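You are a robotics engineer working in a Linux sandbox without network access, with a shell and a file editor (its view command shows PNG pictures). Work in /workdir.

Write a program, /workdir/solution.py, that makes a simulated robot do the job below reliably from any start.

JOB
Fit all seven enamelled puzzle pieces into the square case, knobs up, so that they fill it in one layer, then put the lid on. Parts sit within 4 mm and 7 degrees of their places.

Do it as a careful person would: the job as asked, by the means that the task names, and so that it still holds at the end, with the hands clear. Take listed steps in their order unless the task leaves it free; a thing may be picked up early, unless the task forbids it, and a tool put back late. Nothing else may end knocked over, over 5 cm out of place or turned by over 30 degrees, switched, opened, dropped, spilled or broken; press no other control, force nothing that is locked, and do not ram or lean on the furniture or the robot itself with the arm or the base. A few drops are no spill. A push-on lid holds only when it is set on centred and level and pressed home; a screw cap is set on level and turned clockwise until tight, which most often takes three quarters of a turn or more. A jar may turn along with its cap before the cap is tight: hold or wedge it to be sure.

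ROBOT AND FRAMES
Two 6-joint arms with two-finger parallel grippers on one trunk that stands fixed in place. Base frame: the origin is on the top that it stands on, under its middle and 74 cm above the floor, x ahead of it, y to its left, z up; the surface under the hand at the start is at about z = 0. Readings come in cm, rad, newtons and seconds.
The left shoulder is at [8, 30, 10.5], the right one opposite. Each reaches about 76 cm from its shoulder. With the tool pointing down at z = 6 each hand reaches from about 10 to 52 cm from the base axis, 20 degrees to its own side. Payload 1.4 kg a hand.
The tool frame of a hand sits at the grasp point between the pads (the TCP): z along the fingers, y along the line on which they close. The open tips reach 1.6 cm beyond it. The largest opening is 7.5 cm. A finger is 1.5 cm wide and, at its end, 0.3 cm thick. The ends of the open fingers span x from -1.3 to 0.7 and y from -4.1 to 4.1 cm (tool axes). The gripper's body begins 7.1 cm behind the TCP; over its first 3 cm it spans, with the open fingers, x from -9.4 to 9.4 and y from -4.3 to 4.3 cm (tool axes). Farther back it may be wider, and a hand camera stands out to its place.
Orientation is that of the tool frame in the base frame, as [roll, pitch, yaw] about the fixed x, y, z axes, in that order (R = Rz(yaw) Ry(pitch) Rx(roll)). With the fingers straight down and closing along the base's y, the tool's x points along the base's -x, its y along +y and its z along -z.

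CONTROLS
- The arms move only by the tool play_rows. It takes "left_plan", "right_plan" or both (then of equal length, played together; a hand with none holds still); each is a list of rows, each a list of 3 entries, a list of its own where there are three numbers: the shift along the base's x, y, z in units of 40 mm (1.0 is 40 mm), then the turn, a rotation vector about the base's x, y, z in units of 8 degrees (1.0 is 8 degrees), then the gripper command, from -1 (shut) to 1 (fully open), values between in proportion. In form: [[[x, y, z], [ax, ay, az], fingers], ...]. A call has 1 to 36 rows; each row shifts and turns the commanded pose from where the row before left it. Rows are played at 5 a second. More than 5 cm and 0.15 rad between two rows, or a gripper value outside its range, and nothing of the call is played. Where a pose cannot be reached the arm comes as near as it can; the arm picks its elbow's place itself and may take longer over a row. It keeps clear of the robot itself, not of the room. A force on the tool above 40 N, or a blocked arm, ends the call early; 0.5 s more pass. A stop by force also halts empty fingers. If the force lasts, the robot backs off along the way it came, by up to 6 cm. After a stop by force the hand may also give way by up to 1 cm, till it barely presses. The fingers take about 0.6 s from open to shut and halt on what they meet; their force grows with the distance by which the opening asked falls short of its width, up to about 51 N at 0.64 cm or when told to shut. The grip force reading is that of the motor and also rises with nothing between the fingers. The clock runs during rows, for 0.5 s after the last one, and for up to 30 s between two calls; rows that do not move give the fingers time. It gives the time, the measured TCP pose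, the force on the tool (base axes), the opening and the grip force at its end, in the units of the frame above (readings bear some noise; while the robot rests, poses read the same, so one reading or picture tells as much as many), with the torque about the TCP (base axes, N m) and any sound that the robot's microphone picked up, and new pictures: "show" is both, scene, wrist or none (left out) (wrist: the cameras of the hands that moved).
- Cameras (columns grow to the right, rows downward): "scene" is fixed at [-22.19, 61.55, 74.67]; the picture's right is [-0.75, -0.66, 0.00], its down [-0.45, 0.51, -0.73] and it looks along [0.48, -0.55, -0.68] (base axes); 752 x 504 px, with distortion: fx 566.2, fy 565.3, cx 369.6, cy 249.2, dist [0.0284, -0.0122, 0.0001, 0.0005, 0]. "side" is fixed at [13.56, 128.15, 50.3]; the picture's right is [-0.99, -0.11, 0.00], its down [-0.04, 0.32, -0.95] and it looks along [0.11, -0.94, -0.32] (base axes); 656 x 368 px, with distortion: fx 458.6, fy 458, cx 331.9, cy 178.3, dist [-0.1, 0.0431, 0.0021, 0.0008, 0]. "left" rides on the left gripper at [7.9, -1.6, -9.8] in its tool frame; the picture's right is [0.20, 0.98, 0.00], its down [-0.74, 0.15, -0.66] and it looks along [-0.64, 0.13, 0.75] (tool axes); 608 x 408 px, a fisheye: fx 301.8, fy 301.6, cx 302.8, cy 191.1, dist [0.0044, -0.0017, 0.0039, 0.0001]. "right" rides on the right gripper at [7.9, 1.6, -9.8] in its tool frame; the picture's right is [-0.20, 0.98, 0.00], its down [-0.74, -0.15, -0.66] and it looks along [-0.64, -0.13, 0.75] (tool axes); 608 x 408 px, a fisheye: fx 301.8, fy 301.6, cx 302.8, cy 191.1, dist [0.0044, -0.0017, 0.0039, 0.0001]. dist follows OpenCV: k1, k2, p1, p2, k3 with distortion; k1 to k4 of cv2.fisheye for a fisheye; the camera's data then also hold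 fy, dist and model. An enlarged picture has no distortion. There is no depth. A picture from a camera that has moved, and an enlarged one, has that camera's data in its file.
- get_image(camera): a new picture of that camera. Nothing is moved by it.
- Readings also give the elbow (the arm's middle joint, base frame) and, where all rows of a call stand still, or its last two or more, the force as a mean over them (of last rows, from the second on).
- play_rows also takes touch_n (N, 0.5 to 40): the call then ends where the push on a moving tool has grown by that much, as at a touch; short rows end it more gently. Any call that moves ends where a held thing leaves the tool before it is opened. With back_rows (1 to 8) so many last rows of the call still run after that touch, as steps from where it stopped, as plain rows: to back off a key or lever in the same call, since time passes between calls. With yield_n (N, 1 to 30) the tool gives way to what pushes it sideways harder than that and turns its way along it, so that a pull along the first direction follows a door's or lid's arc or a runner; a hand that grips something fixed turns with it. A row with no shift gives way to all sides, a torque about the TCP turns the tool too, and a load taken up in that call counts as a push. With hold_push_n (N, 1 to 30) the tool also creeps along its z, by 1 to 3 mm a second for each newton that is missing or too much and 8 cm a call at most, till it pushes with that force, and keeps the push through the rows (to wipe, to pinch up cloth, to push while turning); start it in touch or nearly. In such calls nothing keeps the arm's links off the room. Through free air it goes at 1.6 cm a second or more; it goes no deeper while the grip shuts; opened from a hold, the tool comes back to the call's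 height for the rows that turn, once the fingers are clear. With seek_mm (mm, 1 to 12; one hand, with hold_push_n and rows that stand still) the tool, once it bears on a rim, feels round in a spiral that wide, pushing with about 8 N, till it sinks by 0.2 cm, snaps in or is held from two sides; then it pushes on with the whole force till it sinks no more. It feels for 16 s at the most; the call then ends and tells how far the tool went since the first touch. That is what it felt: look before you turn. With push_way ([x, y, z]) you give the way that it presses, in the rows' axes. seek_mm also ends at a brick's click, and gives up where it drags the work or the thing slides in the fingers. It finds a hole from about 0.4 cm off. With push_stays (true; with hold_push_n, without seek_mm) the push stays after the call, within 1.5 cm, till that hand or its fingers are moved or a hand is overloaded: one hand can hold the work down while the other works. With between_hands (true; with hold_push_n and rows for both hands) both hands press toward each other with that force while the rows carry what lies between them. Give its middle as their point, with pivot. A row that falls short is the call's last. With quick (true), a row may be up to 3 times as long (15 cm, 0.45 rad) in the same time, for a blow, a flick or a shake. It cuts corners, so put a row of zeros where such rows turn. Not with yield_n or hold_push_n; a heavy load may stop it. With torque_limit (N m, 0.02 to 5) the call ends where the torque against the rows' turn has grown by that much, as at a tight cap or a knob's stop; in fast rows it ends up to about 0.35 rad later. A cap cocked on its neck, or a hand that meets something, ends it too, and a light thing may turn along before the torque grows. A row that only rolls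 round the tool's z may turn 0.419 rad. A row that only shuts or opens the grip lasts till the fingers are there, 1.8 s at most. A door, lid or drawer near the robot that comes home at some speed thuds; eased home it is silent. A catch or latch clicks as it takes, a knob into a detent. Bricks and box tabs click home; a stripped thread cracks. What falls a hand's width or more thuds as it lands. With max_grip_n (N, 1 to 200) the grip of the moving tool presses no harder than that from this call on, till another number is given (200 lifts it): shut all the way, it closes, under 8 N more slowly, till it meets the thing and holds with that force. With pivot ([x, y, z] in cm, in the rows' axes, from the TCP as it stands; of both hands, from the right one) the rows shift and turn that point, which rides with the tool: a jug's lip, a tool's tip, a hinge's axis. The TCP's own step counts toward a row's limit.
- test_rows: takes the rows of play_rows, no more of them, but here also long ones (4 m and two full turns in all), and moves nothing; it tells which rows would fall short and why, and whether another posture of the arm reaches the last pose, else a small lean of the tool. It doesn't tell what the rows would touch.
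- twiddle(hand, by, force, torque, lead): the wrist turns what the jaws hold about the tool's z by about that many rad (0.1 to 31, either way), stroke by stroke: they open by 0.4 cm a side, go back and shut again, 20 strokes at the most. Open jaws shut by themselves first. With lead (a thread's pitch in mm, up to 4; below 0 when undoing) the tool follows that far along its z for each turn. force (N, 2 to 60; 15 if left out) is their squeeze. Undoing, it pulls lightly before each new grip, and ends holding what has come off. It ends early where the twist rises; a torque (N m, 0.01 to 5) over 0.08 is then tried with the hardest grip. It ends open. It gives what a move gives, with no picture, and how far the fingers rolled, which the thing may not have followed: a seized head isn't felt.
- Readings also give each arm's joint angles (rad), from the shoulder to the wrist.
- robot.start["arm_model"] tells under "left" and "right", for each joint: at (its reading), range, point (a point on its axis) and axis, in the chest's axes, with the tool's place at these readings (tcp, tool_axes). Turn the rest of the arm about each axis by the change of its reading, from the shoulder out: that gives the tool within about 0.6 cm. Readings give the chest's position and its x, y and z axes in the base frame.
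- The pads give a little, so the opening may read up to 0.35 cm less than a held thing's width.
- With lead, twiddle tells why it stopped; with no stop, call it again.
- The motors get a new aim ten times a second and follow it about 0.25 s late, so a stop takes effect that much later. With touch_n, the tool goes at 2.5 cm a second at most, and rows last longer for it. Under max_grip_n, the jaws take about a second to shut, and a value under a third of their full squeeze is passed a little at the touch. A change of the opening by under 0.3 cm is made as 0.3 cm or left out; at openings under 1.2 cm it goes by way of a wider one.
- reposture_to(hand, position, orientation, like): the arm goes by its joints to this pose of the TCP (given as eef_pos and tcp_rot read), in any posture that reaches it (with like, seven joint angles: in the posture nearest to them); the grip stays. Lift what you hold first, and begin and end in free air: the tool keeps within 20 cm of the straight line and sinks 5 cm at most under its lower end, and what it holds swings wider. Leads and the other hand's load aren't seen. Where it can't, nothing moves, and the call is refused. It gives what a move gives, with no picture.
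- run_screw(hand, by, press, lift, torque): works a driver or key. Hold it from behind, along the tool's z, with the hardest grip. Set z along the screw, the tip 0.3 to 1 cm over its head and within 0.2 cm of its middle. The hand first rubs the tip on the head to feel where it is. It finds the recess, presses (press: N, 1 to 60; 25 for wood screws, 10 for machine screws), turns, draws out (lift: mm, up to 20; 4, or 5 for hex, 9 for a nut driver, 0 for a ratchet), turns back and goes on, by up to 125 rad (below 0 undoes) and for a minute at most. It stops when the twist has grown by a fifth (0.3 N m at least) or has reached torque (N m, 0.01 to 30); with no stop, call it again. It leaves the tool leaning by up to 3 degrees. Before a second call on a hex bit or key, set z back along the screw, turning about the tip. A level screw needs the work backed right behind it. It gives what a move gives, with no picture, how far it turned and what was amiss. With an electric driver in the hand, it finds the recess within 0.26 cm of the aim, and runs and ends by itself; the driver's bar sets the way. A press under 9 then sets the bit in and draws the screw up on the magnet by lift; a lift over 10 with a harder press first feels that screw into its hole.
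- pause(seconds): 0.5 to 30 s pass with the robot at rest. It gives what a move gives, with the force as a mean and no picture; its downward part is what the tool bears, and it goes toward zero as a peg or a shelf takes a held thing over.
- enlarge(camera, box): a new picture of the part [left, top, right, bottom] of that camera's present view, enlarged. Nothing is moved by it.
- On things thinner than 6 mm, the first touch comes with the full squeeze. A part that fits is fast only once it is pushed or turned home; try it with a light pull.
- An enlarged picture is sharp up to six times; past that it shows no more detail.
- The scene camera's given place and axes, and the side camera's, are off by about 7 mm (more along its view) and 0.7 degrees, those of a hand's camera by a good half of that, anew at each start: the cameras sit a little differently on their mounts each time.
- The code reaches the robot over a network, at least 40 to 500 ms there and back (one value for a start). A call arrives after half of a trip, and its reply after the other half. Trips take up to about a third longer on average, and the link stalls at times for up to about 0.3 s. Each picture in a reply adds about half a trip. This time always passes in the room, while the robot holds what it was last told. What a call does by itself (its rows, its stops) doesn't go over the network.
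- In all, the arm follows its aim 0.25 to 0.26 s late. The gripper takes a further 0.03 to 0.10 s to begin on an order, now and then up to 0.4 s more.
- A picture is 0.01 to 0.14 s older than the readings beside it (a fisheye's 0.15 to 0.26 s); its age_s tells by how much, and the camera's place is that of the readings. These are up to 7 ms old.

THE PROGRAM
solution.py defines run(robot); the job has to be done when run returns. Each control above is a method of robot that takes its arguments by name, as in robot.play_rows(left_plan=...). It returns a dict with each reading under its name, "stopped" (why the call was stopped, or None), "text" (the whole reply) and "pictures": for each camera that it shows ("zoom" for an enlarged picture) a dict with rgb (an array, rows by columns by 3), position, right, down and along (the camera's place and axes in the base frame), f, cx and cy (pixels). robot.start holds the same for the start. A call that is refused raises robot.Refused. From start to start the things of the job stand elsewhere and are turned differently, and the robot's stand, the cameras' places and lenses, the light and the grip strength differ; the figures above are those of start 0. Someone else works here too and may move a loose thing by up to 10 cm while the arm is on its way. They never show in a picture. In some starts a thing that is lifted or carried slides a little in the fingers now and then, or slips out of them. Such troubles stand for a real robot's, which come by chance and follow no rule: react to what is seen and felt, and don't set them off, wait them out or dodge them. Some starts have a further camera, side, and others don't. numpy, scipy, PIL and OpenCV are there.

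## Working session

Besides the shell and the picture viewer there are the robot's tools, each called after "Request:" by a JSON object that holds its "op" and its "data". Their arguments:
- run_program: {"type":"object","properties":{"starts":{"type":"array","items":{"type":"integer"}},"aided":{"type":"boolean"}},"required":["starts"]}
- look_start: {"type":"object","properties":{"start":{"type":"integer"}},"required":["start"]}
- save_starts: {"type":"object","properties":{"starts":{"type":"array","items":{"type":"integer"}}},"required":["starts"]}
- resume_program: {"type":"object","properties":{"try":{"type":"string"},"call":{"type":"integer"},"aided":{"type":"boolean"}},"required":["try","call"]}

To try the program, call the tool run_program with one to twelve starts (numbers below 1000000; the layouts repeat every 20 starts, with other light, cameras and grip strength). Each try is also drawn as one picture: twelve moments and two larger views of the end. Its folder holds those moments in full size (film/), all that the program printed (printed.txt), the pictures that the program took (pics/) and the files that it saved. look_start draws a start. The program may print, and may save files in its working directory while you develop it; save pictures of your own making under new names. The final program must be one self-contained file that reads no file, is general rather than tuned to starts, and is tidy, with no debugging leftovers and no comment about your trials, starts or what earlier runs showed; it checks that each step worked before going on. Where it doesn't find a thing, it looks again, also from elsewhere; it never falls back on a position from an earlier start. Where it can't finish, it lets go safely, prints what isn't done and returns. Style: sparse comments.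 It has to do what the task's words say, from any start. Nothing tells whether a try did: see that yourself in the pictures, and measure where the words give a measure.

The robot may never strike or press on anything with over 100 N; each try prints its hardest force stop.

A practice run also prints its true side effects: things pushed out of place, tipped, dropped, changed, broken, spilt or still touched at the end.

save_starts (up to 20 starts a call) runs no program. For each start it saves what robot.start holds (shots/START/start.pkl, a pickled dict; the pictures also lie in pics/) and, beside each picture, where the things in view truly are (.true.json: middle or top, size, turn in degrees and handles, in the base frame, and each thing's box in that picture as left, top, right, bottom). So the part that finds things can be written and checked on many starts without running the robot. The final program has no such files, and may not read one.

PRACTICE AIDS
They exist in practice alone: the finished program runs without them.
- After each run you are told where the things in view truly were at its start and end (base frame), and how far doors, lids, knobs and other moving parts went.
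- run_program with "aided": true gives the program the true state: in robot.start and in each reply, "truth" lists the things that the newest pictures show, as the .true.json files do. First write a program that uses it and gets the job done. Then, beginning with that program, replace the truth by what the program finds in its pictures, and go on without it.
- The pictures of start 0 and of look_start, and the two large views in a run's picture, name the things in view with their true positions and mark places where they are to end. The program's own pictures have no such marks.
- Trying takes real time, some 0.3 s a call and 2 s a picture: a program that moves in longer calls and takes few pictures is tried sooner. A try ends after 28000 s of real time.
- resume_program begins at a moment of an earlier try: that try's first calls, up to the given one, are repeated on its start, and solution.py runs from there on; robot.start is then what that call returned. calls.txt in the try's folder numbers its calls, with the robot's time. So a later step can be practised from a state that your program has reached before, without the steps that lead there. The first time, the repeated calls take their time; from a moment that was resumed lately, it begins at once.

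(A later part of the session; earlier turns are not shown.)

```bash
cd /workdir; cat runs/004_start3/printed.txt | sed 's/, /,/g'
```

```text
[39.76,29.63,11.27] [-3.133,-0.019,-3.142]
 (0,0,0) (0,0,0) 1 0 | 0.9 [39.76,29.61,11.27] [-3.133,-0.019,-3.142] [0.007,0.447,0.0,1.328,1.384,1.562,0.005] [0.0,-0.5,0.6] None
 (0,0,0) (0,0,0) 1 5 | 2.7 [39.76,29.61,11.27] [-3.133,-0.019,-3.142] [0.007,0.447,0.0,1.328,1.384,1.562,0.005] [0.0,-0.2,0.2] None
 (0,0,0) (0,0,0) 1 0 | 3.5 [39.76,29.61,11.27] [-3.133,-0.019,-3.142] [0.007,0.447,0.0,1.328,1.384,1.562,0.005] [0.2,-0.5,-0.2] None
 (-5,0,0) (0,0,0) 3 0 | 4.7 [34.79,29.63,11.15] [-3.133,-0.026,-3.142] [0.007,0.253,0.0,1.597,1.316,1.562,0.007] [5.7,-0.9,1.7] None
 (0,0,0) (0,0,0) 1 0 | 5.6 [34.76,29.63,11.14] [-3.133,-0.028,-3.141] [0.007,0.255,0.0,1.597,1.318,1.562,0.007] [2.4,0.3,1.4] None
 (0,0,0) (0,0,0) 1 10 | 8.4 [34.76,29.63,11.14] [-3.133,-0.028,-3.141] [0.007,0.255,0.0,1.597,1.318,1.562,0.007] [1.1,-0.1,0.5] None
 (0,0,0) (0,0,0) 1 0 | 9.2 [34.76,29.63,11.14] [-3.133,-0.028,-3.141] [0.007,0.253,0.0,1.599,1.318,1.562,0.007] [1.2,0.1,-0.1] None
 (0.1,0,0) (0,0,0) 1 0 | 10.1 [34.76,29.65,11.14] [-3.133,-0.028,-3.141] [0.007,0.255,0.0,1.599,1.318,1.562,0.007] [0.6,0.5,0.9] None
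 (0.1,0,0) (0,0,0) 1 0 | 10.9 [34.77,29.64,11.14] [-3.133,-0.028,-3.141] [0.007,0.255,0.0,1.597,1.318,1.562,0.007] [-0.2,-0.4,0.6] None
 (0.1,0,0) (0,0,0) 1 0 | 11.7 [34.91,29.67,11.3] [-3.133,-0.023,-3.14] [0.005,0.255,0.0,1.59,1.319,1.562,0.007] [0.3,-0.6,-0.3] None
 (0.1,0,0) (0,0,0) 1 0 | 12.5 [34.99,29.65,11.28] [-3.133,-0.021,3.141] [0.007,0.255,0.0,1.588,1.318,1.562,0.007] [-1.3,-0.6,-0.1] None
 (0.1,0,0) (0,0,0) 1 0 | 13.3 [35.16,29.6,11.31] [-3.133,-0.017,-3.141] [0.009,0.26,0.0,1.581,1.319,1.562,0.007] [-1.5,0.1,-1.6] None
 (0.1,0,0) (0,0,0) 1 0 | 14.1 [35.34,29.61,11.35] [-3.133,-0.016,-3.141] [0.007,0.264,0.0,1.574,1.319,1.562,0.007] [-1.4,-0.2,0.1] None
 (0.1,0,0) (0,0,0) 1 0 | 14.9 [35.35,29.63,11.3] [-3.133,-0.016,-3.141] [0.007,0.265,0.0,1.574,1.319,1.562,0.007] [-1.5,-0.1,0.0] None
 (0.1,0,0) (0,0,0) 1 0 | 15.8 [35.55,29.64,11.34] [-3.133,-0.014,3.141] [0.007,0.272,0.0,1.564,1.319,1.562,0.007] [-1.4,0.6,-0.5] None
 (0.1,0,0) (0,0,0) 1 0 | 16.6 [35.64,29.61,11.27] [-3.133,-0.016,3.141] [0.007,0.276,0.0,1.56,1.319,1.562,0.007] [-2.0,0.6,-0.5] None
 (0.1,0,0) (0,0,0) 1 0 | 17.4 [35.68,29.64,11.32] [-3.133,-0.014,3.141] [0.007,0.276,0.0,1.559,1.319,1.562,0.007] [-2.5,0.1,-1.5] None
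 (-0.1,0,0) (0,0,0) 1 0 | 18.2 [35.69,29.64,11.32] [-3.133,-0.014,3.141] [0.007,0.276,0.0,1.559,1.319,1.562,0.007] [-1.6,0.2,-1.1] None
 (-0.1,0,0) (0,0,0) 1 0 | 19.0 [35.68,29.65,11.33] [-3.133,-0.014,3.141] [0.007,0.276,0.0,1.559,1.319,1.562,0.007] [0.7,0.3,-0.5] None
 (-0.1,0,0) (0,0,0) 1 0 | 19.8 [35.62,29.69,11.27] [-3.133,-0.016,-3.14] [0.005,0.276,0.0,1.564,1.318,1.562,0.007] [5.5,-0.3,2.6] None
 (-0.1,0,0) (0,0,0) 1 0 | 20.6 [35.37,29.68,11.19] [-3.133,-0.024,-3.14] [0.005,0.274,0.0,1.571,1.321,1.562,0.007] [1.0,-1.1,-1.5] None
 (-0.1,0,0) (0,0,0) 1 0 | 21.4 [35.33,29.64,11.16] [-3.133,-0.023,-3.141] [0.007,0.271,0.0,1.576,1.319,1.562,0.007] [2.7,0.1,0.4] None
 (-0.1,0,0) (0,0,0) 1 0 | 22.2 [35.3,29.68,11.19] [-3.133,-0.021,-3.14] [0.005,0.267,0.0,1.576,1.318,1.562,0.007] [6.8,-0.8,2.1] None
 (-0.1,0,0) (0,0,0) 1 0 | 23.0 [35.13,29.64,11.18] [-3.133,-0.025,3.142] [0.007,0.265,0.0,1.581,1.319,1.562,0.007] [1.5,-0.4,0.9] None
 (-0.1,0,0) (0,0,0) 1 0 | 23.9 [34.93,29.58,11.16] [-3.133,-0.026,3.142] [0.009,0.258,0.0,1.592,1.318,1.562,0.007] [3.0,0.2,1.0] None
 (-0.1,0,0) (0,0,0) 1 0 | 24.7 [34.79,29.59,11.17] [-3.133,-0.026,3.142] [0.009,0.253,0.0,1.597,1.318,1.562,0.007] [2.2,0.3,1.7] None
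 (-0.1,0,0) (0,0,0) 1 0 | 25.5 [34.72,29.65,11.19] [-3.133,-0.026,-3.14] [0.007,0.251,0.0,1.599,1.318,1.562,0.007] [5.1,-0.2,1.0] None
 (0,0.1,0) (0,0,0) 1 0 | 26.3 [34.7,29.65,11.19] [-3.133,-0.028,3.141] [0.007,0.251,0.0,1.599,1.318,1.562,0.007] [1.0,0.0,0.0] None
 (0,0.1,0) (0,0,0) 1 0 | 27.1 [34.72,29.76,11.17] [-3.133,-0.028,-3.14] [0.003,0.251,0.0,1.599,1.318,1.562,0.003] [1.1,0.0,0.1] None
 (0,0.1,0) (0,0,0) 1 0 | 27.9 [34.67,29.83,11.2] [-3.133,-0.026,-3.14] [0.002,0.25,0.0,1.6,1.318,1.562,0.002] [0.9,1.1,0.5] None
 (0,0.1,0) (0,0,0) 1 0 | 28.7 [34.67,29.88,11.21] [-3.133,-0.026,-3.14] [0.0,0.25,0.0,1.6,1.318,1.562,0.0] [1.1,0.3,-0.1] None
 (0,0.1,0) (0,0,0) 1 0 | 29.5 [34.65,29.99,11.22] [-3.133,-0.028,-3.14] [-0.003,0.25,0.0,1.6,1.319,1.562,-0.003] [1.8,0.1,-0.4] None
 (0,0.1,0) (0,0,0) 1 0 | 30.4 [34.68,30.06,11.18] [-3.133,-0.026,-3.14] [-0.007,0.25,0.0,1.6,1.318,1.562,-0.005] [-0.4,-0.4,0.4] None
 (0,0.1,0) (0,0,0) 1 0 | 31.1 [34.66,30.26,11.18] [-3.133,-0.026,-3.14] [-0.012,0.25,0.0,1.6,1.318,1.562,-0.01] [1.5,0.3,0.2] None
 (0,0.1,0) (0,0,0) 1 0 | 32.0 [34.66,30.26,11.18] [-3.133,-0.026,-3.14] [-0.012,0.25,0.0,1.6,1.318,1.562,-0.01] [0.7,0.6,0.2] None
 (0,0.1,0) (0,0,0) 1 0 | 32.9 [34.69,30.39,11.19] [-3.133,-0.026,-3.142] [-0.016,0.25,0.0,1.6,1.318,1.564,-0.016] [4.5,-0.4,0.5] None
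 (0,0.1,0) (0,0,0) 1 0 | 33.7 [34.67,30.53,11.2] [-3.133,-0.026,-3.14] [-0.019,0.248,0.0,1.602,1.318,1.564,-0.019] [2.6,-1.1,-0.2] None
 (0,-0.1,0) (0,0,0) 1 0 | 34.5 [34.67,30.55,11.19] [-3.133,-0.026,-3.142] [-0.019,0.25,0.0,1.6,1.318,1.562,-0.019] [-0.4,-0.2,-0.6] None
 (0,-0.1,0) (0,0,0) 1 0 | 35.3 [34.68,30.44,11.19] [-3.133,-0.027,3.14] [-0.017,0.25,0.0,1.6,1.318,1.562,-0.019] [-0.2,-0.1,0.7] None
 (0,-0.1,0) (0,0,0) 1 0 | 36.1 [34.72,30.42,11.17] [-3.133,-0.024,3.14] [-0.016,0.25,0.0,1.6,1.316,1.562,-0.017] [-0.1,0.8,0.6] None
 (0,-0.1,0) (0,0,0) 1 0 | 36.9 [34.63,30.32,11.23] [-3.133,-0.026,3.14] [-0.014,0.248,0.0,1.6,1.319,1.562,-0.014] [0.4,0.2,-1.4] None
 (0,-0.1,0) (0,0,0) 1 0 | 37.7 [34.7,30.16,11.18] [-3.133,-0.025,3.14] [-0.009,0.248,0.0,1.602,1.314,1.562,-0.01] [1.7,0.0,1.3] None
 (0,-0.1,0) (0,0,0) 1 0 | 38.5 [34.69,30.17,11.17] [-3.133,-0.025,3.14] [-0.009,0.248,0.0,1.602,1.316,1.562,-0.01] [2.3,0.0,1.0] None
 (0,-0.1,0) (0,0,0) 1 0 | 39.3 [34.69,29.97,11.17] [-3.133,-0.026,3.14] [-0.003,0.25,0.0,1.602,1.316,1.562,-0.005] [-0.5,-0.1,-0.7] None
 (0,-0.1,0) (0,0,0) 1 0 | 40.1 [34.68,29.95,11.17] [-3.133,-0.026,3.14] [-0.003,0.25,0.0,1.602,1.316,1.562,-0.005] [-0.8,0.8,-0.4] None
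 (0,-0.1,0) (0,0,0) 1 0 | 41.0 [34.7,29.81,11.17] [-3.133,-0.024,3.14] [0.002,0.248,0.0,1.602,1.316,1.562,0.0] [1.0,0.0,-0.1] None
 (0,-0.1,0) (0,0,0) 1 0 | 41.8 [34.73,29.67,11.18] [-3.133,-0.024,3.14] [0.005,0.248,0.0,1.602,1.316,1.562,0.003] [3.6,0.0,0.4] None
 (0,-0.1,0) (0,0,0) 1 0 | 42.6 [34.68,29.61,11.2] [-3.133,-0.026,-3.141] [0.007,0.248,0.0,1.602,1.318,1.562,0.007] [-0.2,0.3,-0.7] None
 (0,-0.1,0) (0,0,0) 1 0 | 43.4 [34.7,29.56,11.19] [-3.133,-0.024,-3.142] [0.009,0.248,0.0,1.602,1.316,1.562,0.009] [1.3,0.3,-0.2] None
 (0,0,0.2) (0,0,0) 1 0 | 44.2 [34.73,29.55,11.26] [-3.133,-0.024,3.14] [0.009,0.248,0.0,1.599,1.318,1.562,0.009] [-0.5,1.0,-0.4] None
 (0,0,0.2) (0,0,0) 1 0 | 45.0 [34.74,29.5,11.44] [-3.133,-0.023,-3.142] [0.01,0.248,0.0,1.592,1.325,1.562,0.01] [-0.5,-0.5,-1.3] None
 (0,0,0.2) (0,0,0) 1 0 | 45.8 [34.71,29.57,11.55] [-3.133,-0.024,-3.142] [0.009,0.248,0.0,1.587,1.332,1.562,0.01] [-5.1,-0.2,-3.0] None
 (0,0,0.2) (0,0,0) 1 0 | 46.6 [34.77,29.45,11.83] [-3.133,-0.023,3.14] [0.012,0.248,0.0,1.576,1.34,1.562,0.012] [-5.3,0.5,-2.8] None
 (0,0,0.2) (0,0,0) 1 0 | 47.4 [34.79,29.43,12.11] [-3.133,-0.021,-3.142] [0.012,0.248,0.0,1.566,1.349,1.562,0.012] [-3.1,0.9,-3.5] None
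 (0,0,0.2) (0,0,0) 1 0 | 48.2 [34.81,29.48,12.26] [-3.133,-0.021,-3.142] [0.012,0.248,0.0,1.559,1.356,1.562,0.012] [0.2,0.3,-1.9] None
 (0,0,0.2) (0,0,0) 1 0 | 49.1 [34.76,29.45,12.4] [-3.133,-0.021,-3.142] [0.012,0.248,0.0,1.553,1.361,1.562,0.012] [0.2,-0.2,-1.6] None
 (0,0,0.2) (0,0,0) 1 0 | 49.9 [34.8,29.47,12.67] [-3.133,-0.021,-3.142] [0.012,0.248,0.0,1.545,1.37,1.562,0.012] [1.2,0.5,-2.0] None
 (0,0,0.2) (0,0,0) 1 0 | 50.7 [34.82,29.47,12.83] [-3.133,-0.021,-3.142] [0.012,0.248,0.0,1.536,1.377,1.562,0.012] [-0.3,0.5,-0.8] None
 (0,0,0.2) (0,0,0) 1 0 | 51.5 [34.79,29.46,13.12] [-3.133,-0.019,-3.142] [0.012,0.248,0.0,1.525,1.388,1.562,0.012] [0.6,0.9,-0.7] None
 (0,0,-0.2) (0,0,0) 1 0 | 52.3 [34.83,29.46,13.07] [-3.133,-0.019,-3.142] [0.012,0.248,0.0,1.527,1.386,1.562,0.012] [1.1,0.3,0.7] None
 (0,0,-0.2) (0,0,0) 1 0 | 53.1 [34.74,29.45,12.95] [-3.133,-0.023,3.141] [0.012,0.248,0.0,1.532,1.384,1.562,0.012] [1.3,-0.5,1.7] None
 (0,0,-0.2) (0,0,0) 1 0 | 53.9 [34.74,29.47,12.71] [-3.133,-0.023,3.141] [0.012,0.248,0.0,1.541,1.375,1.562,0.012] [1.3,0.1,1.0] None
 (0,0,-0.2) (0,0,0) 1 0 | 54.7 [34.72,29.47,12.52] [-3.133,-0.025,3.141] [0.012,0.248,0.0,1.55,1.368,1.562,0.012] [1.4,0.7,0.5] None
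 (0,0,-0.2) (0,0,0) 1 0 | 55.5 [34.71,29.44,12.32] [-3.133,-0.025,3.141] [0.012,0.248,0.0,1.557,1.361,1.562,0.012] [1.5,1.0,0.6] None
 (0,0,-0.2) (0,0,0) 1 0 | 56.3 [34.63,29.48,12.07] [-3.133,-0.026,-3.141] [0.012,0.248,0.0,1.569,1.353,1.562,0.012] [1.6,0.2,0.8] None
 (0,0,-0.2) (0,0,0) 1 0 | 57.1 [34.69,29.54,11.9] [-3.133,-0.024,-3.14] [0.01,0.246,0.0,1.576,1.342,1.562,0.01] [4.5,-0.5,2.6] None
 (0,0,-0.2) (0,0,0) 1 0 | 57.9 [34.66,29.45,11.68] [-3.133,-0.024,-3.141] [0.012,0.248,0.0,1.585,1.335,1.562,0.012] [1.4,0.5,0.8] None
 (0,0,-0.2) (0,0,0) 1 0 | 58.7 [34.75,29.47,11.51] [-3.133,-0.023,-3.141] [0.012,0.248,0.0,1.59,1.326,1.562,0.012] [1.1,0.0,0.8] None
 (0,0,-0.2) (0,0,0) 1 0 | 59.5 [34.75,29.46,11.28] [-3.133,-0.023,-3.141] [0.012,0.248,0.0,1.599,1.318,1.562,0.012] [-1.5,0.8,0.3] None
 (0,0,-0.2) (0,0,0) 1 0 | 60.4 [34.75,29.52,11.17] [-3.133,-0.021,-3.14] [0.01,0.246,0.0,1.604,1.311,1.562,0.012] [4.4,-0.3,2.1] None
 (0,0,-0.2) (0,0,0) 1 0 | 61.2 [34.71,29.5,10.96] [-3.133,-0.022,-3.14] [0.01,0.248,0.0,1.611,1.306,1.562,0.012] [-0.5,-0.6,0.2] None
 (0,0,0) (0,0,0.5) 1 0 | 62.0 [34.67,29.5,10.96] [-3.133,-0.024,-3.134] [0.01,0.248,0.0,1.613,1.307,1.562,0.017] [0.6,0.0,1.0] None
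 (0,0,0) (0,0,0.5) 1 0 | 62.8 [34.7,29.4,10.84] [-3.135,-0.022,-3.128] [0.012,0.246,0.0,1.618,1.3,1.564,0.028] [1.6,-0.2,0.9] None
 (0,0,0) (0,0,0.5) 1 0 | 63.6 [34.67,29.45,10.84] [-3.135,-0.024,-3.12] [0.01,0.248,0.0,1.618,1.302,1.562,0.03] [-1.6,-0.6,-0.3] None
 (0,0,0) (0,0,0.5) 1 0 | 64.4 [34.75,29.46,10.82] [-3.131,-0.021,-3.105] [0.005,0.246,0.0,1.618,1.297,1.559,0.042] [2.0,-0.6,0.8] None
 (0,0,0) (0,0,0.5) 1 0 | 65.2 [34.71,29.44,10.81] [-3.133,-0.023,-3.103] [0.007,0.248,0.0,1.618,1.299,1.56,0.045] [-0.4,-1.0,-0.4] None
 (0,0,0) (0,0,0.5) 1 0 | 66.0 [34.8,29.38,10.83] [-3.135,-0.017,-3.094] [0.009,0.246,0.0,1.618,1.295,1.564,0.056] [3.3,-0.1,0.2] None
 (0,0,0) (0,0,0.5) 1 0 | 66.8 [34.75,29.35,10.81] [-3.133,-0.023,-3.087] [0.007,0.246,0.0,1.618,1.299,1.56,0.061] [0.3,0.4,-1.3] None
 (0,0,0) (0,0,0.5) 1 0 | 67.7 [34.86,29.37,10.88] [-3.131,-0.016,-3.075] [0.005,0.246,0.0,1.616,1.295,1.56,0.072] [4.9,0.2,2.0] None
 (0,0,0) (0,0,-0.5) 1 0 | 68.5 [34.83,29.41,10.87] [-3.133,-0.018,-3.079] [0.005,0.246,0.0,1.616,1.297,1.56,0.068] [1.3,-0.1,1.2] None
 (0,0,0) (0,0,-0.5) 1 0 | 69.3 [34.83,29.43,10.87] [-3.133,-0.017,-3.086] [0.005,0.246,0.0,1.616,1.297,1.562,0.061] [0.4,-0.3,-0.4] None
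 (0,0,0) (0,0,-0.5) 1 0 | 70.1 [34.76,29.41,10.81] [-3.133,-0.021,-3.091] [0.007,0.246,0.0,1.618,1.297,1.56,0.056] [2.0,0.4,1.1] None
 (0,0,0) (0,0,-0.5) 1 0 | 70.9 [34.7,29.34,10.81] [-3.133,-0.025,-3.103] [0.01,0.248,0.0,1.618,1.299,1.56,0.049] [-2.4,0.6,-0.9] None
 (0,0,0) (0,0,-0.5) 1 0 | 71.7 [34.74,29.39,10.81] [-3.133,-0.021,-3.112] [0.01,0.246,0.0,1.618,1.297,1.56,0.04] [0.4,0.4,-0.4] None
 (0,0,0) (0,0,-0.5) 1 0 | 72.5 [34.71,29.43,10.82] [-3.133,-0.023,-3.115] [0.009,0.246,0.0,1.618,1.299,1.56,0.035] [-0.9,0.9,-0.1] None
 (0,0,0) (0,0,-0.5) 1 0 | 73.3 [34.68,29.45,10.82] [-3.133,-0.025,-3.127] [0.009,0.248,0.0,1.618,1.3,1.56,0.024] [-6.1,-0.2,-2.5] None
 (0,0,0) (0,0,-0.5) 1 0 | 74.2 [34.71,29.4,10.82] [-3.133,-0.023,-3.133] [0.012,0.248,0.0,1.618,1.299,1.562,0.021] [-0.9,0.3,-0.1] None
 (0,0,-2) (0,0,0) 2 0 | 75.2 [34.61,29.43,9.05] [-3.133,-0.019,-3.138] [0.012,0.246,0.0,1.688,1.225,1.562,0.016] [0.3,0.4,1.4] None
 (0,0,2) (0,0,0) 2 0 | 76.2 [34.84,29.46,10.74] [-3.133,-0.017,-3.138] [0.012,0.248,0.0,1.62,1.292,1.562,0.016] [-2.5,-0.4,-1.8] None
 (0,0,-2) (0,0,0) 10 0 | 78.8 [34.87,29.48,9.08] [-3.133,-0.016,-3.138] [0.01,0.253,0.0,1.677,1.227,1.562,0.014] [4.3,-0.6,2.0] None
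 (0,0,2) (0,0,0) 10 0 | 81.4 [34.73,29.43,10.47] [-3.133,-0.026,3.141] [0.012,0.253,0.0,1.625,1.29,1.562,0.014] [0.1,0.9,-0.7] None
 (0,10,0) (0,0,0) 4 0 | 82.8 [34.69,39.45,10.9] [-3.134,-0.014,-3.14] [-0.279,0.291,0.0,1.555,1.311,1.567,-0.278] [-3.0,-1.6,-2.2] None
 (0,-10,0) (0,0,0) 4 0 | 84.2 [34.77,29.33,10.74] [-3.133,-0.03,3.139] [0.016,0.257,0.0,1.611,1.304,1.562,0.014] [1.3,0.9,-0.2] None
 (0,10,0) (0,0,0) 12 0 | 87.2 [34.8,39.31,10.92] [-3.135,-0.014,-3.14] [-0.276,0.293,0.0,1.553,1.311,1.567,-0.274] [-0.7,-1.4,0.6] None
 (0,-10,0) (0,0,0) 12 0 | 90.3 [34.59,29.59,10.83] [-3.133,-0.03,-3.142] [0.007,0.25,0.0,1.616,1.306,1.562,0.007] [-1.8,1.1,-1.3] None
0.5 91.3 5.59 0.2
0 92.3 3.7 0.1
-0.5 93.4 1.89 0.0
-0.6 94.3 1.51 0.0
-0.7 95.2 1.11 0.0
-1 96.2 0.0 42.7
time: 96.2
left_eef_pos: [34.62,29.55,10.92]
left_tcp_rot: [-3.133,-0.023,-3.141]
left_force: [-0.2,-0.2,-0.4]
left_mean force: [0.62,0.12,0.27]
left_ft_torque: [0.0,0.0,0.0]
left_width: 0.0
left_gripper_force: 42.7
left_joint angles: [0.009,0.244,0.0,1.618,1.302,1.56,0.01]
left_elbow: [14.39,29.9,36.1]
right_eef_pos: [39.87,-29.61,11.89]
right_tcp_rot: [3.136,-0.026,-3.14]
right_force: [-0.5,0.3,-0.6]
right_mean force: [-0.15,0.13,-0.04]
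right_ft_torque: [0.01,0.01,0.02]
right_width: 7.51
right_gripper_force: 0.1
right_joint angles: [0.009,0.461,0.0,1.285,1.422,1.566,0.007]
right_elbow: [19.68,-29.91,34.09]
left joints allow a turn about the tool's z of: [2.094,-2.094]
chest position: [-0.0,-0.0,10.51]
chest axes: [[1.0,0.0,0.0],[0.0,1.0,0.0],[0.0,0.0,1.0]]
```

```bash
cd /workdir/dev; cat > base.py <<'EOF'
import numpy as np, pickle, time, cv2
from scipy.spatial.transform import Rotation as Rot

def rot(v): return Rot.from_rotvec(v).as_matrix()
def rotvec(R): return Rot.from_matrix(R).as_rotvec()
def rz(a): return rot([0,0,a])
def pose(R,p):
    T=np.eye(4); T[:3,:3]=R; T[:3,3]=p; return T
inv=np.linalg.inv
DOWN=np.diag([-1.,1,-1])
BASE={'left':np.array([6.,30,10.5]),'right':np.array([6.,-30,10.5])}
LO=np.array([-2.58,-1.53,0.035,-1.536,-1.53,-2.059]); HI=np.array([2.58,2.05,3.05,1.536,1.53,2.059])
def ik(side,T):
    R,p=T[:3,:3],T[:3,3]
    w=p-4.4*R[:,0]-16.56*R[:,2]-BASE[side]
    q1=np.arctan2(w[1],w[0])
    A=rz(-q1)@R
    z=A[:,2]
    q5=np.arcsin(np.clip(z[1],-1,1))
    s=np.arctan2(z[0],z[2])%(2*np.pi)
    r=np.hypot(w[0],w[1])-2.0-7.4*np.sin(s); h=w[2]-7.4*np.cos(s)
    c=(r*r+h*h-26.4**2-25.224**2)/(2*26.4*25.224)
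    if abs(c)>1: return None
    e=np.arccos(c)
    q2=np.arctan2(r,h)-np.arctan2(25.224*np.sin(e),26.4+25.224*np.cos(e))
    q3=e+0.2402
    q4=s-q2-q3
    B=(rot([0,s,0])@rot([-q5,0,0])).T@A
    q6=np.arctan2(B[1,0],B[0,0])
    return np.array([q1,q2,q3,q4,q5,q6])
def fk(side,q):
    T=pose(rz(q[0]),BASE[side])@pose(rot([0,q[1],0]),[2,0,0])@pose(rot([0,q[2],0]),[0,0,26.4])@pose(rot([0,q[3],0]),[-6,0,24.5])
    T=T@pose(rot([-q[4],0,0]),[0,0,7.4])@pose(rz(q[5]),[0,0,0])@pose(np.eye(3),[4.4,0,16.56])
    return T
def ok(q,m=0.03): return q is not None and np.all(q>LO+m) and np.all(q<HI-m)
def tcp(r,side): return pose(Rot.from_euler('xyz',r[side+'_tcp_rot']).as_matrix(),r[side+'_eef_pos'])
def campose(p): return pose(np.array([p['right'],p['down'],p['along']]).T,p['position'])
def project(p,X,T=None):
    T=campose(p) if T is None else T
    c=(np.asarray(X,float)-T[:3,3])@T[:3,:3]
    x=c[...,:2]/c[...,2:]; r=np.linalg.norm(x,axis=-1,keepdims=True)+1e-12
    d=p.get('dist')
    if p.get('model')=='fisheye':
        t=np.arctan2(np.linalg.norm(c[...,:2],axis=-1,keepdims=True),c[...,2:])
        x=c[...,:2]/(np.linalg.norm(c[...,:2],axis=-1,keepdims=True)+1e-12)*t*(1+d[0]*t**2+d[1]*t**4+d[2]*t**6+d[3]*t**8)
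    elif d is not None:
        x=x*(1+d[0]*r**2+d[1]*r**4)
    return x*[p['f'],p.get('fy',p['f'])]+[p['cx'],p['cy']]
class Bot:
    def __init__(s,robot):
        s.r=robot; s.last=robot.start; s.g={'left':1,'right':1}; s.log=[]
        s.cam0={k:robot.start['pictures'][k] for k in ('left','right')}
        s.mount={k:inv(tcp(s.last,k))@campose(s.cam0[k]) for k in s.cam0}
    def T(s,side): return tcp(s.last,side)
    def play(s,side,rows,**kw):
        for i in range(0,len(rows),36):
            s.last=s.r.play_rows(**{side+'_plan':rows[i:i+36]},**kw)
            if s.last['stopped'] or 'reach' in s.last['text']: print('STOP',s.last['stopped'],[l for l in s.last['text'].split('\n') if 'reach' in l])
        return s.last
    def move(s,side,T,step=2.5,hold=1,joint=True,**kw):
        A=s.T(side); qa,qb=ik(side,A),ik(side,T)
        n=int(np.ceil(max(np.linalg.norm(T[:3,3]-A[:3,3])/step,np.linalg.norm(rotvec(T[:3,:3]@A[:3,:3].T))/0.12,np.abs(qa-qb).max()/0.12,1)))
        rows=[];P=A
        for i in range(1,n+1):
            Q=fk(side,qa+(qb-qa)*i/n) if joint else pose(rot(rotvec(T[:3,:3]@A[:3,:3].T)*i/n)@A[:3,:3],A[:3,3]+(T[:3,3]-A[:3,3])*i/n)
            rows.append([((Q[:3,3]-P[:3,3])/4).tolist(),(np.degrees(rotvec(Q[:3,:3]@P[:3,:3].T))/8).tolist(),s.g[side]]);P=Q
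        rows+=[[[0,0,0],[0,0,0],s.g[side]]]*hold
        return s.play(side,rows,**kw)
    def grip(s,side,g,**kw):
        s.g[side]=g; return s.play(side,[[[0,0,0],[0,0,0],g]]*2,**kw)
    def zoom(s,side,X,tag=None):
        uv=project(s.cam0[side],X,s.T(side)@s.mount[side])
        b=np.r_[np.maximum(uv.min(0),0),np.minimum(uv.max(0),[608,408])]
        if b[2]-b[0]<8 or b[3]-b[1]<8: return None
        r=s.r.enlarge(camera=side,box=[int(v) for v in b])
        p=r['pictures']['zoom']
        s.log.append(dict(side=side,tag=tag,pic=p,read={k:v for k,v in s.last.items() if k not in('pictures','text')},truth=r.get('truth')))
        return p
    def shot(s,side,tag=None):
        r=s.r.get_image(camera=side); p=r['pictures'][side]
        s.log.append(dict(side=side,tag=tag,pic=p,read={k:v for k,v in s.last.items() if k not in('pictures','text')},truth=r.get('truth')))
        return p
def tool(side,p,roll=0,lean=0,lat=0):
    d=np.asarray(p[:2])-BASE[side][:2]; az=np.arctan2(d[1],d[0])
    return pose(rz(az)@rot([lat,0,0])@rot([0,-lean,0])@rz(roll)@DOWN,p)
EOF
python3 - <<'EOF'
from base import *
log=pickle.load(open('/workdir/runs/004_start3/log.pkl','rb'))
for l in log[::18]+log[-3:-1]:
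    r=l[-1]; T=tcp(r,'left'); q=ik('left',T); print(np.round(q,3),r['left_joint angles'],np.abs(fk('left',q)-T).max().round(4))
T=tcp(r,'right'); print(ik('right',T).round(3),r['right_joint angles'])
for z in (4,8,12,16,20):
  for lean in (0,10,20,30):
    out=[]
    for roll in (0,60,90,110):
        rs=[r for r in np.arange(5,70,.5) if ok(ik('left',tool('left',[6+r,30,z],np.radians(roll),np.radians(lean))))]
        out.append((float(rs[0]),float(rs[-1])) if rs else None)
    print(z,lean,out)
EOF
```

```text
[-0.006  0.447  1.331  1.383 -0.009 -0.006] [0.007, 0.447, 0.0, 1.328, 1.384, 1.562, 0.005] 0.0007
[-0.006  0.276  1.561  1.318 -0.009 -0.006] [0.007, 0.276, 0.0, 1.559, 1.319, 1.562, 0.007] 0.0007
[ 0.02   0.249  1.604  1.315 -0.008  0.019] [-0.019, 0.248, 0.0, 1.602, 1.318, 1.564, -0.019] 0.0007
[-0.011  0.248  1.561  1.353 -0.009 -0.011] [0.012, 0.248, 0.0, 1.559, 1.356, 1.562, 0.012] 0.0007
[-0.013  0.246  1.62   1.297 -0.007 -0.026] [0.012, 0.246, 0.0, 1.618, 1.3, 1.564, 0.028] 0.0007
[-0.013  0.252  1.628  1.287 -0.009 -0.012] [0.012, 0.253, 0.0, 1.625, 1.29, 1.562, 0.014] 0.0007
[-0.016  0.257  1.613  1.302 -0.009 -0.013] [0.016, 0.257, 0.0, 1.611, 1.304, 1.562, 0.014] 0.0007
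[ 0.275  0.294  1.555  1.308 -0.003  0.273] [-0.276, 0.293, 0.0, 1.553, 1.311, 1.567, -0.274] 0.0007
[0.008 0.46  1.289 1.419 0.006 0.006] [0.009, 0.461, 0.0, 1.285, 1.422, 1.566, 0.007]
4 0 [(5.0, 45.0), (5.0, 47.0), (5.0, 49.5), (5.0, 51.0)]
4 10 [(5.0, 50.0), (5.0, 52.0), (5.0, 54.5), (5.0, 56.0)]
4 20 [(5.0, 54.5), (5.0, 56.5), (5.0, 59.0), (5.5, 60.5)]
4 30 [(5.0, 59.0), (6.5, 61.0), (6.5, 63.0), (5.0, 64.5)]
8 0 [(5.0, 42.5), (5.0, 44.5), (5.5, 46.5), (7.0, 48.0)]
8 10 [(5.0, 48.0), (5.0, 50.5), (5.5, 52.5), (7.0, 54.5)]
8 20 [(5.0, 52.5), (5.5, 55.0), (7.0, 57.5), (8.5, 59.0)]
8 30 [(5.0, 57.5), (7.5, 59.5), (9.0, 62.0), (10.0, 63.5)]
12 0 [(7.0, 38.0), (8.5, 40.0), (10.0, 42.5), (12.0, 44.0)]
12 10 [(6.0, 45.5), (7.0, 47.5), (8.5, 50.0), (10.0, 52.0)]
12 20 [(5.0, 50.5), (7.0, 53.0), (9.0, 55.5), (10.0, 57.0)]
12 30 [(5.0, 55.5), (8.5, 57.5), (10.0, 60.0), (11.0, 62.0)]
16 0 [(14.5, 30.5), (16.0, 32.5), (18.0, 34.5), (20.0, 36.0)]
16 10 [(10.0, 41.0), (11.5, 43.5), (13.0, 46.0), (14.0, 48.0)]
16 20 [(8.0, 48.0), (9.5, 50.5), (11.0, 53.0), (12.0, 55.0)]
16 30 [(6.5, 53.0), (9.5, 55.5), (11.5, 58.0), (12.5, 59.5)]
20 0 [None, None, None, None]
20 10 [(18.0, 33.0), (19.0, 36.0), (20.0, 39.0), (21.0, 41.5)]
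20 20 [(12.0, 44.0), (13.0, 46.5), (14.5, 49.5), (15.5, 51.5)]
20 30 [(9.0, 50.0), (11.5, 52.5), (13.0, 55.5), (14.0, 57.0)]
```

```bash
cd /workdir/dev; sed -i 's/16\.56/16.63/g' base.py; cat > exp1.py <<'EOF'

def run(robot):
    b=Bot(robot); rng=np.random.default_rng(1)
    def truth(): return b.r.get_image(camera='scene')['truth']
    things=[t for t in robot.start['truth'] if 'board' not in t['name'] and 'petal' not in t['name']]
    home={k:b.T(k) for k in BASE}
    for side in ('left','right'):
        other='right' if side=='left' else 'left'
        for t in things:
            c=np.array(t['centre'])
            big=t['name'] in('square case','enamelled lid')
            if t['name']!='square case' and (c[1]>0)!=(side=='left'): continue
            if t['tilt']: continue
            n=0
            for k in range(400):
                if n>=(16 if big else 4): break
                roll=rng.uniform(-1.9,1.9); lean=rng.uniform(-0.1,0.35); lat=rng.uniform(-.2,.2)
                z=rng.uniform(9.5,16) if big else rng.uniform(8.5,11)
                T=tool(side,[c[0],c[1],z],roll,lean,lat)
                C=T@b.mount[side]
                off=np.radians(rng.uniform(0,12) if big else rng.uniform(8,22))
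                ray=C[:3,2]*np.cos(off)-C[:3,1]*np.sin(off)
                hit=C[:3,3]+ray*(2.5-C[2,3])/ray[2]
                T[:2,3]+=c[:2]-hit[:2]
                if not ok(ik(side,T),0.05) or T[0,3]>54 or (T@b.mount[side])[2,3]<13: continue
                n+=1
                b.move(side,T,step=4,hold=2)
                cand=[u for u in b.last.get('truth',[]) if u['name']==t['name']]
                if cand: c=np.array(min(cand,key=lambda u:np.linalg.norm(np.array(u['centre'])-c))['centre'])
                rad=t['size'][0]*(0.7 if big else 0.55)+1
                X=[[c[0]+rad*np.cos(a),c[1]+rad*np.sin(a),2.6] for a in np.arange(0,6.3,.4)]
                b.zoom(side,X,tag=(t['name'],c.tolist()))
                if big: b.shot(side,tag=(t['name'],c.tolist()))
        b.move(side,home[side],step=4)
    for g in (1,0,-0.6,-1):
        for side in BASE:
            b.grip(side,g); b.shot(side,tag=('fingers',g))
    pickle.dump(b.log,open('log.pkl','wb'))
EOF
cat base.py exp1.py > ../solution.py
```

```text
(no output)
```

Request:
{"op": "run_program", "data": {"starts": [23], "aided": true}}

```text
start 23: the program crashed; ended at 194 s after 138 calls; force stops 0; side effects: none; picture: runs/005_start23/film.png
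truly, at the start (base frame, cm): square case middle [32.1, -1.8, 1.4], turned -88.0 degrees; large triangle middle [37.8, 24.5, 2.6], turned 38.0 degrees; large triangle middle [27.4, 40.8, 2.3], turned 151.0 degrees; medium triangle middle [45.1, 14.8, 2.6], turned 0.0 degrees; square block middle [46.2, 35.6, 2.6], turned -134.0 degrees; slanted block middle [25.5, 16.7, 2.6], turned -86.0 degrees; small triangle middle [22.4, -22.0, 2.6], turned 77.0 degrees; small triangle middle [23.2, -39.9, 2.6], turned -163.0 degrees; enamelled lid middle [41.3, -32.2, 3.5], turned 7.0 degrees; puzzle board middle [36.5, 24.9, 0.5], turned -88.0 degrees; lid board middle [33.1, -27.5, 0.5], turned -83.0 degrees
truly, at the end (base frame, cm): square case middle [32.1, -1.8, 1.4], turned -88.0 degrees; large triangle middle [37.8, 24.5, 2.6], turned 38.0 degrees; large triangle middle [27.4, 40.8, 2.3], turned 151.0 degrees; medium triangle middle [45.1, 14.8, 2.6], turned 0.0 degrees; square block middle [46.2, 35.6, 2.6], turned -134.0 degrees; slanted block middle [25.5, 16.7, 2.6], turned -86.0 degrees; small triangle middle [22.4, -22.0, 2.6], turned 77.0 degrees; small triangle middle [23.2, -39.9, 2.6], turned -163.0 degrees; enamelled lid middle [41.3, -32.2, 3.5], turned 7.0 degrees; puzzle board middle [36.5, 24.9, 0.5], turned -88.0 degrees; lid board middle [33.1, -27.5, 0.5], turned -83.0 degrees
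STOP None ["right hand out of reach, approached as far as the arm can: row 8 (row 8: the arm would meet the robot's body; short by 0.6 cm and 0.122 rad)"]
Traceback (most recent call last):
  File "solution.py", line 112, in run
    b.move(side,T,step=4,hold=2)
    ~~~~~~^^^^^^^^^^^^^^^^^^^^^^
  File "solution.py", line 68, in move
    return s.play(side,rows,**kw)
           ~~~~~~^^^^^^^^^^^^^^^^
  File "solution.py", line 57, in play
    s.last=s.r.play_rows(**{side+'_plan':rows[i:i+36]},**kw)
           ~~~~~~~~~~~~~^^^^^^^^^^^^^^^^^^^^^^^^^^^^^^^^^^^^
Refused: row 1 steps farther than a row can; nothing moved
```

```bash
cd /workdir; ls runs
```

```text
002_start14
003_start0
004_start3
005_start23
```

```bash
cd /workdir/dev; python3 - <<'EOF'
s=open('base.py').read()
s=s.replace("""        rows=[];P=A
""","""        if joint:
            Q=[fk(side,qa+(qb-qa)*i/20) for i in range(21)]
            n=max(n,int(np.ceil(20*max(max(np.linalg.norm(a[:3,3]-b[:3,3])/step,np.linalg.norm(rotvec(a[:3,:3]@b[:3,:3].T))/0.13) for a,b in zip(Q,Q[1:])))))
        rows=[];P=A
""")
open('base.py','w').write(s)
s=open('exp1.py').read()
s=s.replace("def run(robot):\n    b=Bot(robot); rng","def run(robot):\n    b=Bot(robot)\n    try: work(robot,b)\n    finally: pickle.dump(b.log,open('log.pkl','wb'))\ndef work(robot,b):\n    rng")
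open('exp1.py','w').write(s)
EOF
cat base.py exp1.py > ../solution.py
```

```text
(no output)
```

Request:
{"op": "run_program", "data": {"starts": [23,14], "aided": true}}

```text
start 23: the program ran to its end; ended at 288 s after 210 calls; force stops 0; side effects: none; picture: runs/006_start23/film.png
truly, at the start (base frame, cm): square case middle [32.1, -1.8, 1.4], turned -88.0 degrees; large triangle middle [37.8, 24.5, 2.6], turned 38.0 degrees; large triangle middle [27.4, 40.8, 2.3], turned 151.0 degrees; medium triangle middle [45.1, 14.8, 2.6], turned 0.0 degrees; square block middle [46.2, 35.6, 2.6], turned -134.0 degrees; slanted block middle [25.5, 16.7, 2.6], turned -86.0 degrees; small triangle middle [22.4, -22.0, 2.6], turned 77.0 degrees; small triangle middle [23.2, -39.9, 2.6], turned -163.0 degrees; enamelled lid middle [41.3, -32.2, 3.5], turned 7.0 degrees; puzzle board middle [36.5, 24.9, 0.5], turned -88.0 degrees; lid board middle [33.1, -27.5, 0.5], turned -83.0 degrees
truly, at the end (base frame, cm): square case middle [32.1, -1.8, 1.4], turned -88.0 degrees; large triangle middle [37.8, 24.5, 2.6], turned 38.0 degrees; large triangle middle [27.4, 40.8, 2.3], turned 151.0 degrees; medium triangle middle [45.1, 14.8, 2.6], turned 0.0 degrees; square block middle [46.2, 35.6, 2.6], turned -134.0 degrees; slanted block middle [25.5, 16.7, 2.6], turned -86.0 degrees; small triangle middle [22.4, -22.0, 2.6], turned 77.0 degrees; small triangle middle [23.2, -39.9, 2.6], turned -163.0 degrees; enamelled lid middle [41.3, -32.2, 3.5], turned 7.0 degrees; puzzle board middle [36.5, 24.9, 0.5], turned -88.0 degrees; lid board middle [33.1, -27.5, 0.5], turned -83.0 degrees
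STOP None ["right hand out of reach, approached as far as the arm can: row 8 (row 8: the arm would meet the robot's body; short by 0.5 cm and 0.122 rad)"]

start 14: the program ran to its end; ended at 302 s after 210 calls; force stops 0; side effects: none; picture: runs/006_start14/film.png
truly, at the start (base frame, cm): square case middle [23.2, -5.5, 1.4], turned -1.0 degrees; large triangle middle [39.8, 21.3, 2.6], turned -13.0 degrees; large triangle middle [18.5, 38.8, 2.0], turned 81.0 degrees; medium triangle middle [43.4, 8.8, 2.6], turned 91.0 degrees; square block middle [36.9, 32.8, 2.6], turned -11.0 degrees; slanted block middle [19.2, 12.3, 2.6], turned -88.0 degrees; small triangle middle [23.8, -30.0, 2.6], turned 63.0 degrees; small triangle middle [25.9, -42.3, 2.6], turned 95.0 degrees; enamelled lid middle [42.4, -27.5, 3.5], turned -86.0 degrees; lid board middle [32.9, -32.4, 0.5], turned -84.0 degrees; puzzle board middle [30.5, 20.0, 0.5], turned -90.0 degrees
truly, at the end (base frame, cm): square case middle [23.2, -5.5, 1.4], turned -1.0 degrees; large triangle middle [39.8, 21.3, 2.6], turned -13.0 degrees; large triangle middle [18.5, 38.8, 2.0], turned 81.0 degrees; medium triangle middle [43.4, 8.8, 2.6], turned 91.0 degrees; square block middle [36.9, 32.8, 2.6], turned -11.0 degrees; slanted block middle [19.2, 12.3, 2.6], turned -88.0 degrees; small triangle middle [24.4, -35.7, 2.6], turned 70.0 degrees; small triangle middle [25.9, -42.3, 2.6], turned 95.0 degrees; enamelled lid middle [42.4, -27.5, 3.5], turned -86.0 degrees; lid board middle [32.9, -32.4, 0.5], turned -84.0 degrees; puzzle board middle [30.5, 20.0, 0.5], turned -90.0 degrees
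```

```bash
cd /workdir; ls -la runs/*/log.pkl; df -h /workdir | tail -1
```

```text
-rw-r--r-- 1 agent agent    169509 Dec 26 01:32 runs/004_start3/log.pkl
-rw-r--r-- 1 agent agent 122020402 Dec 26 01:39 runs/006_start14/log.pkl
-rw-r--r-- 1 agent agent 122017873 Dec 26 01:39 runs/006_start23/log.pkl
/dev/vda        252G  1.9G   80G   3% /
```

```bash
cd /workdir/dev; python3 - <<'EOF'
from base import *
L=pickle.load(open('../runs/006_start23/log.pkl','rb'))
Z=[(i,l) for i,l in enumerate(L) if 'dist' not in l['pic']]
print([(i,l['side'][0],l['tag'][0][:7]) for i,l in Z])
sel=[l for i,l in Z if l['tag'][0] not in('square case','enamelled lid')]
ims=[cv2.resize(l['pic']['rgb'],(304,304),interpolation=cv2.INTER_AREA) for l in sel][:24]
while len(ims)<24: ims.append(ims[0]*0)
cv2.imwrite('/tmp/a.jpg',np.vstack([np.hstack(ims[i*6:i*6+6]) for i in range(4)])[...,::-1],[1,92])
sel=[l for i,l in Z if l['tag'][0] in('square case',)]
ims=[l['pic']['rgb'] for l in sel][:6]
cv2.imwrite('/tmp/b.jpg',np.vstack([np.hstack(ims[i*3:i*3+3]) for i in range(2)])[...,::-1],[1,92])
EOF
```

```text
[(0, 'l', 'square '), (2, 'l', 'square '), (4, 'l', 'square '), (6, 'l', 'square '), (8, 'l', 'square '), (10, 'l', 'square '), (12, 'l', 'square '), (14, 'l', 'square '), (16, 'l', 'square '), (18, 'l', 'square '), (20, 'l', 'square '), (22, 'l', 'square '), (24, 'l', 'square '), (26, 'l', 'square '), (28, 'l', 'square '), (30, 'l', 'square '), (32, 'l', 'large t'), (33, 'l', 'large t'), (34, 'l', 'large t'), (35, 'l', 'large t'), (36, 'l', 'medium '), (37, 'l', 'medium '), (38, 'l', 'medium '), (39, 'l', 'medium '), (40, 'l', 'square '), (41, 'l', 'square '), (42, 'l', 'square '), (43, 'l', 'square '), (44, 'l', 'slanted'), (45, 'l', 'slanted'), (46, 'l', 'slanted'), (47, 'l', 'slanted'), (48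, 'r', 'square '), (50, 'r', 'square '), (52, 'r', 'square '), (54, 'r', 'square '), (56, 'r', 'square '), (58, 'r', 'square '), (60, 'r', 'square '), (62, 'r', 'square '), (64, 'r', 'square '), (66, 'r', 'square '), (68, 'r', 'square '), (70, 'r', 'square '), (72, 'r', 'square '), (74, 'r', 'square '), (76, 'r', 'square '), (78, 'r', 'square '), (80, 'r', 'small t'), (81, 'r', 'small t'), (82, 'r', 'small t'), (83, 'r', 'small t'), (84, 'r', 'small t'), (85, 'r', 'small t'), (86, 'r', 'small t'), (87, 'r', 'small t'), (88, 'r', 'enamell'), (90, 'r', 'enamell'), (92, 'r', 'enamell'), (94, 'r', 'enamell'), (96, 'r', 'enamell'), (98, 'r', 'enamell'), (100, 'r', 'enamell'), (102, 'r', 'enamell'), (104, 'r', 'enamell'), (106, 'r', 'enamell'), (108, 'r', 'enamell'), (110, 'r', 'enamell'), (112, 'r', 'enamell'), (114, 'r', 'enamell'), (116, 'r', 'enamell'), (118, 'r', 'enamell')]
```

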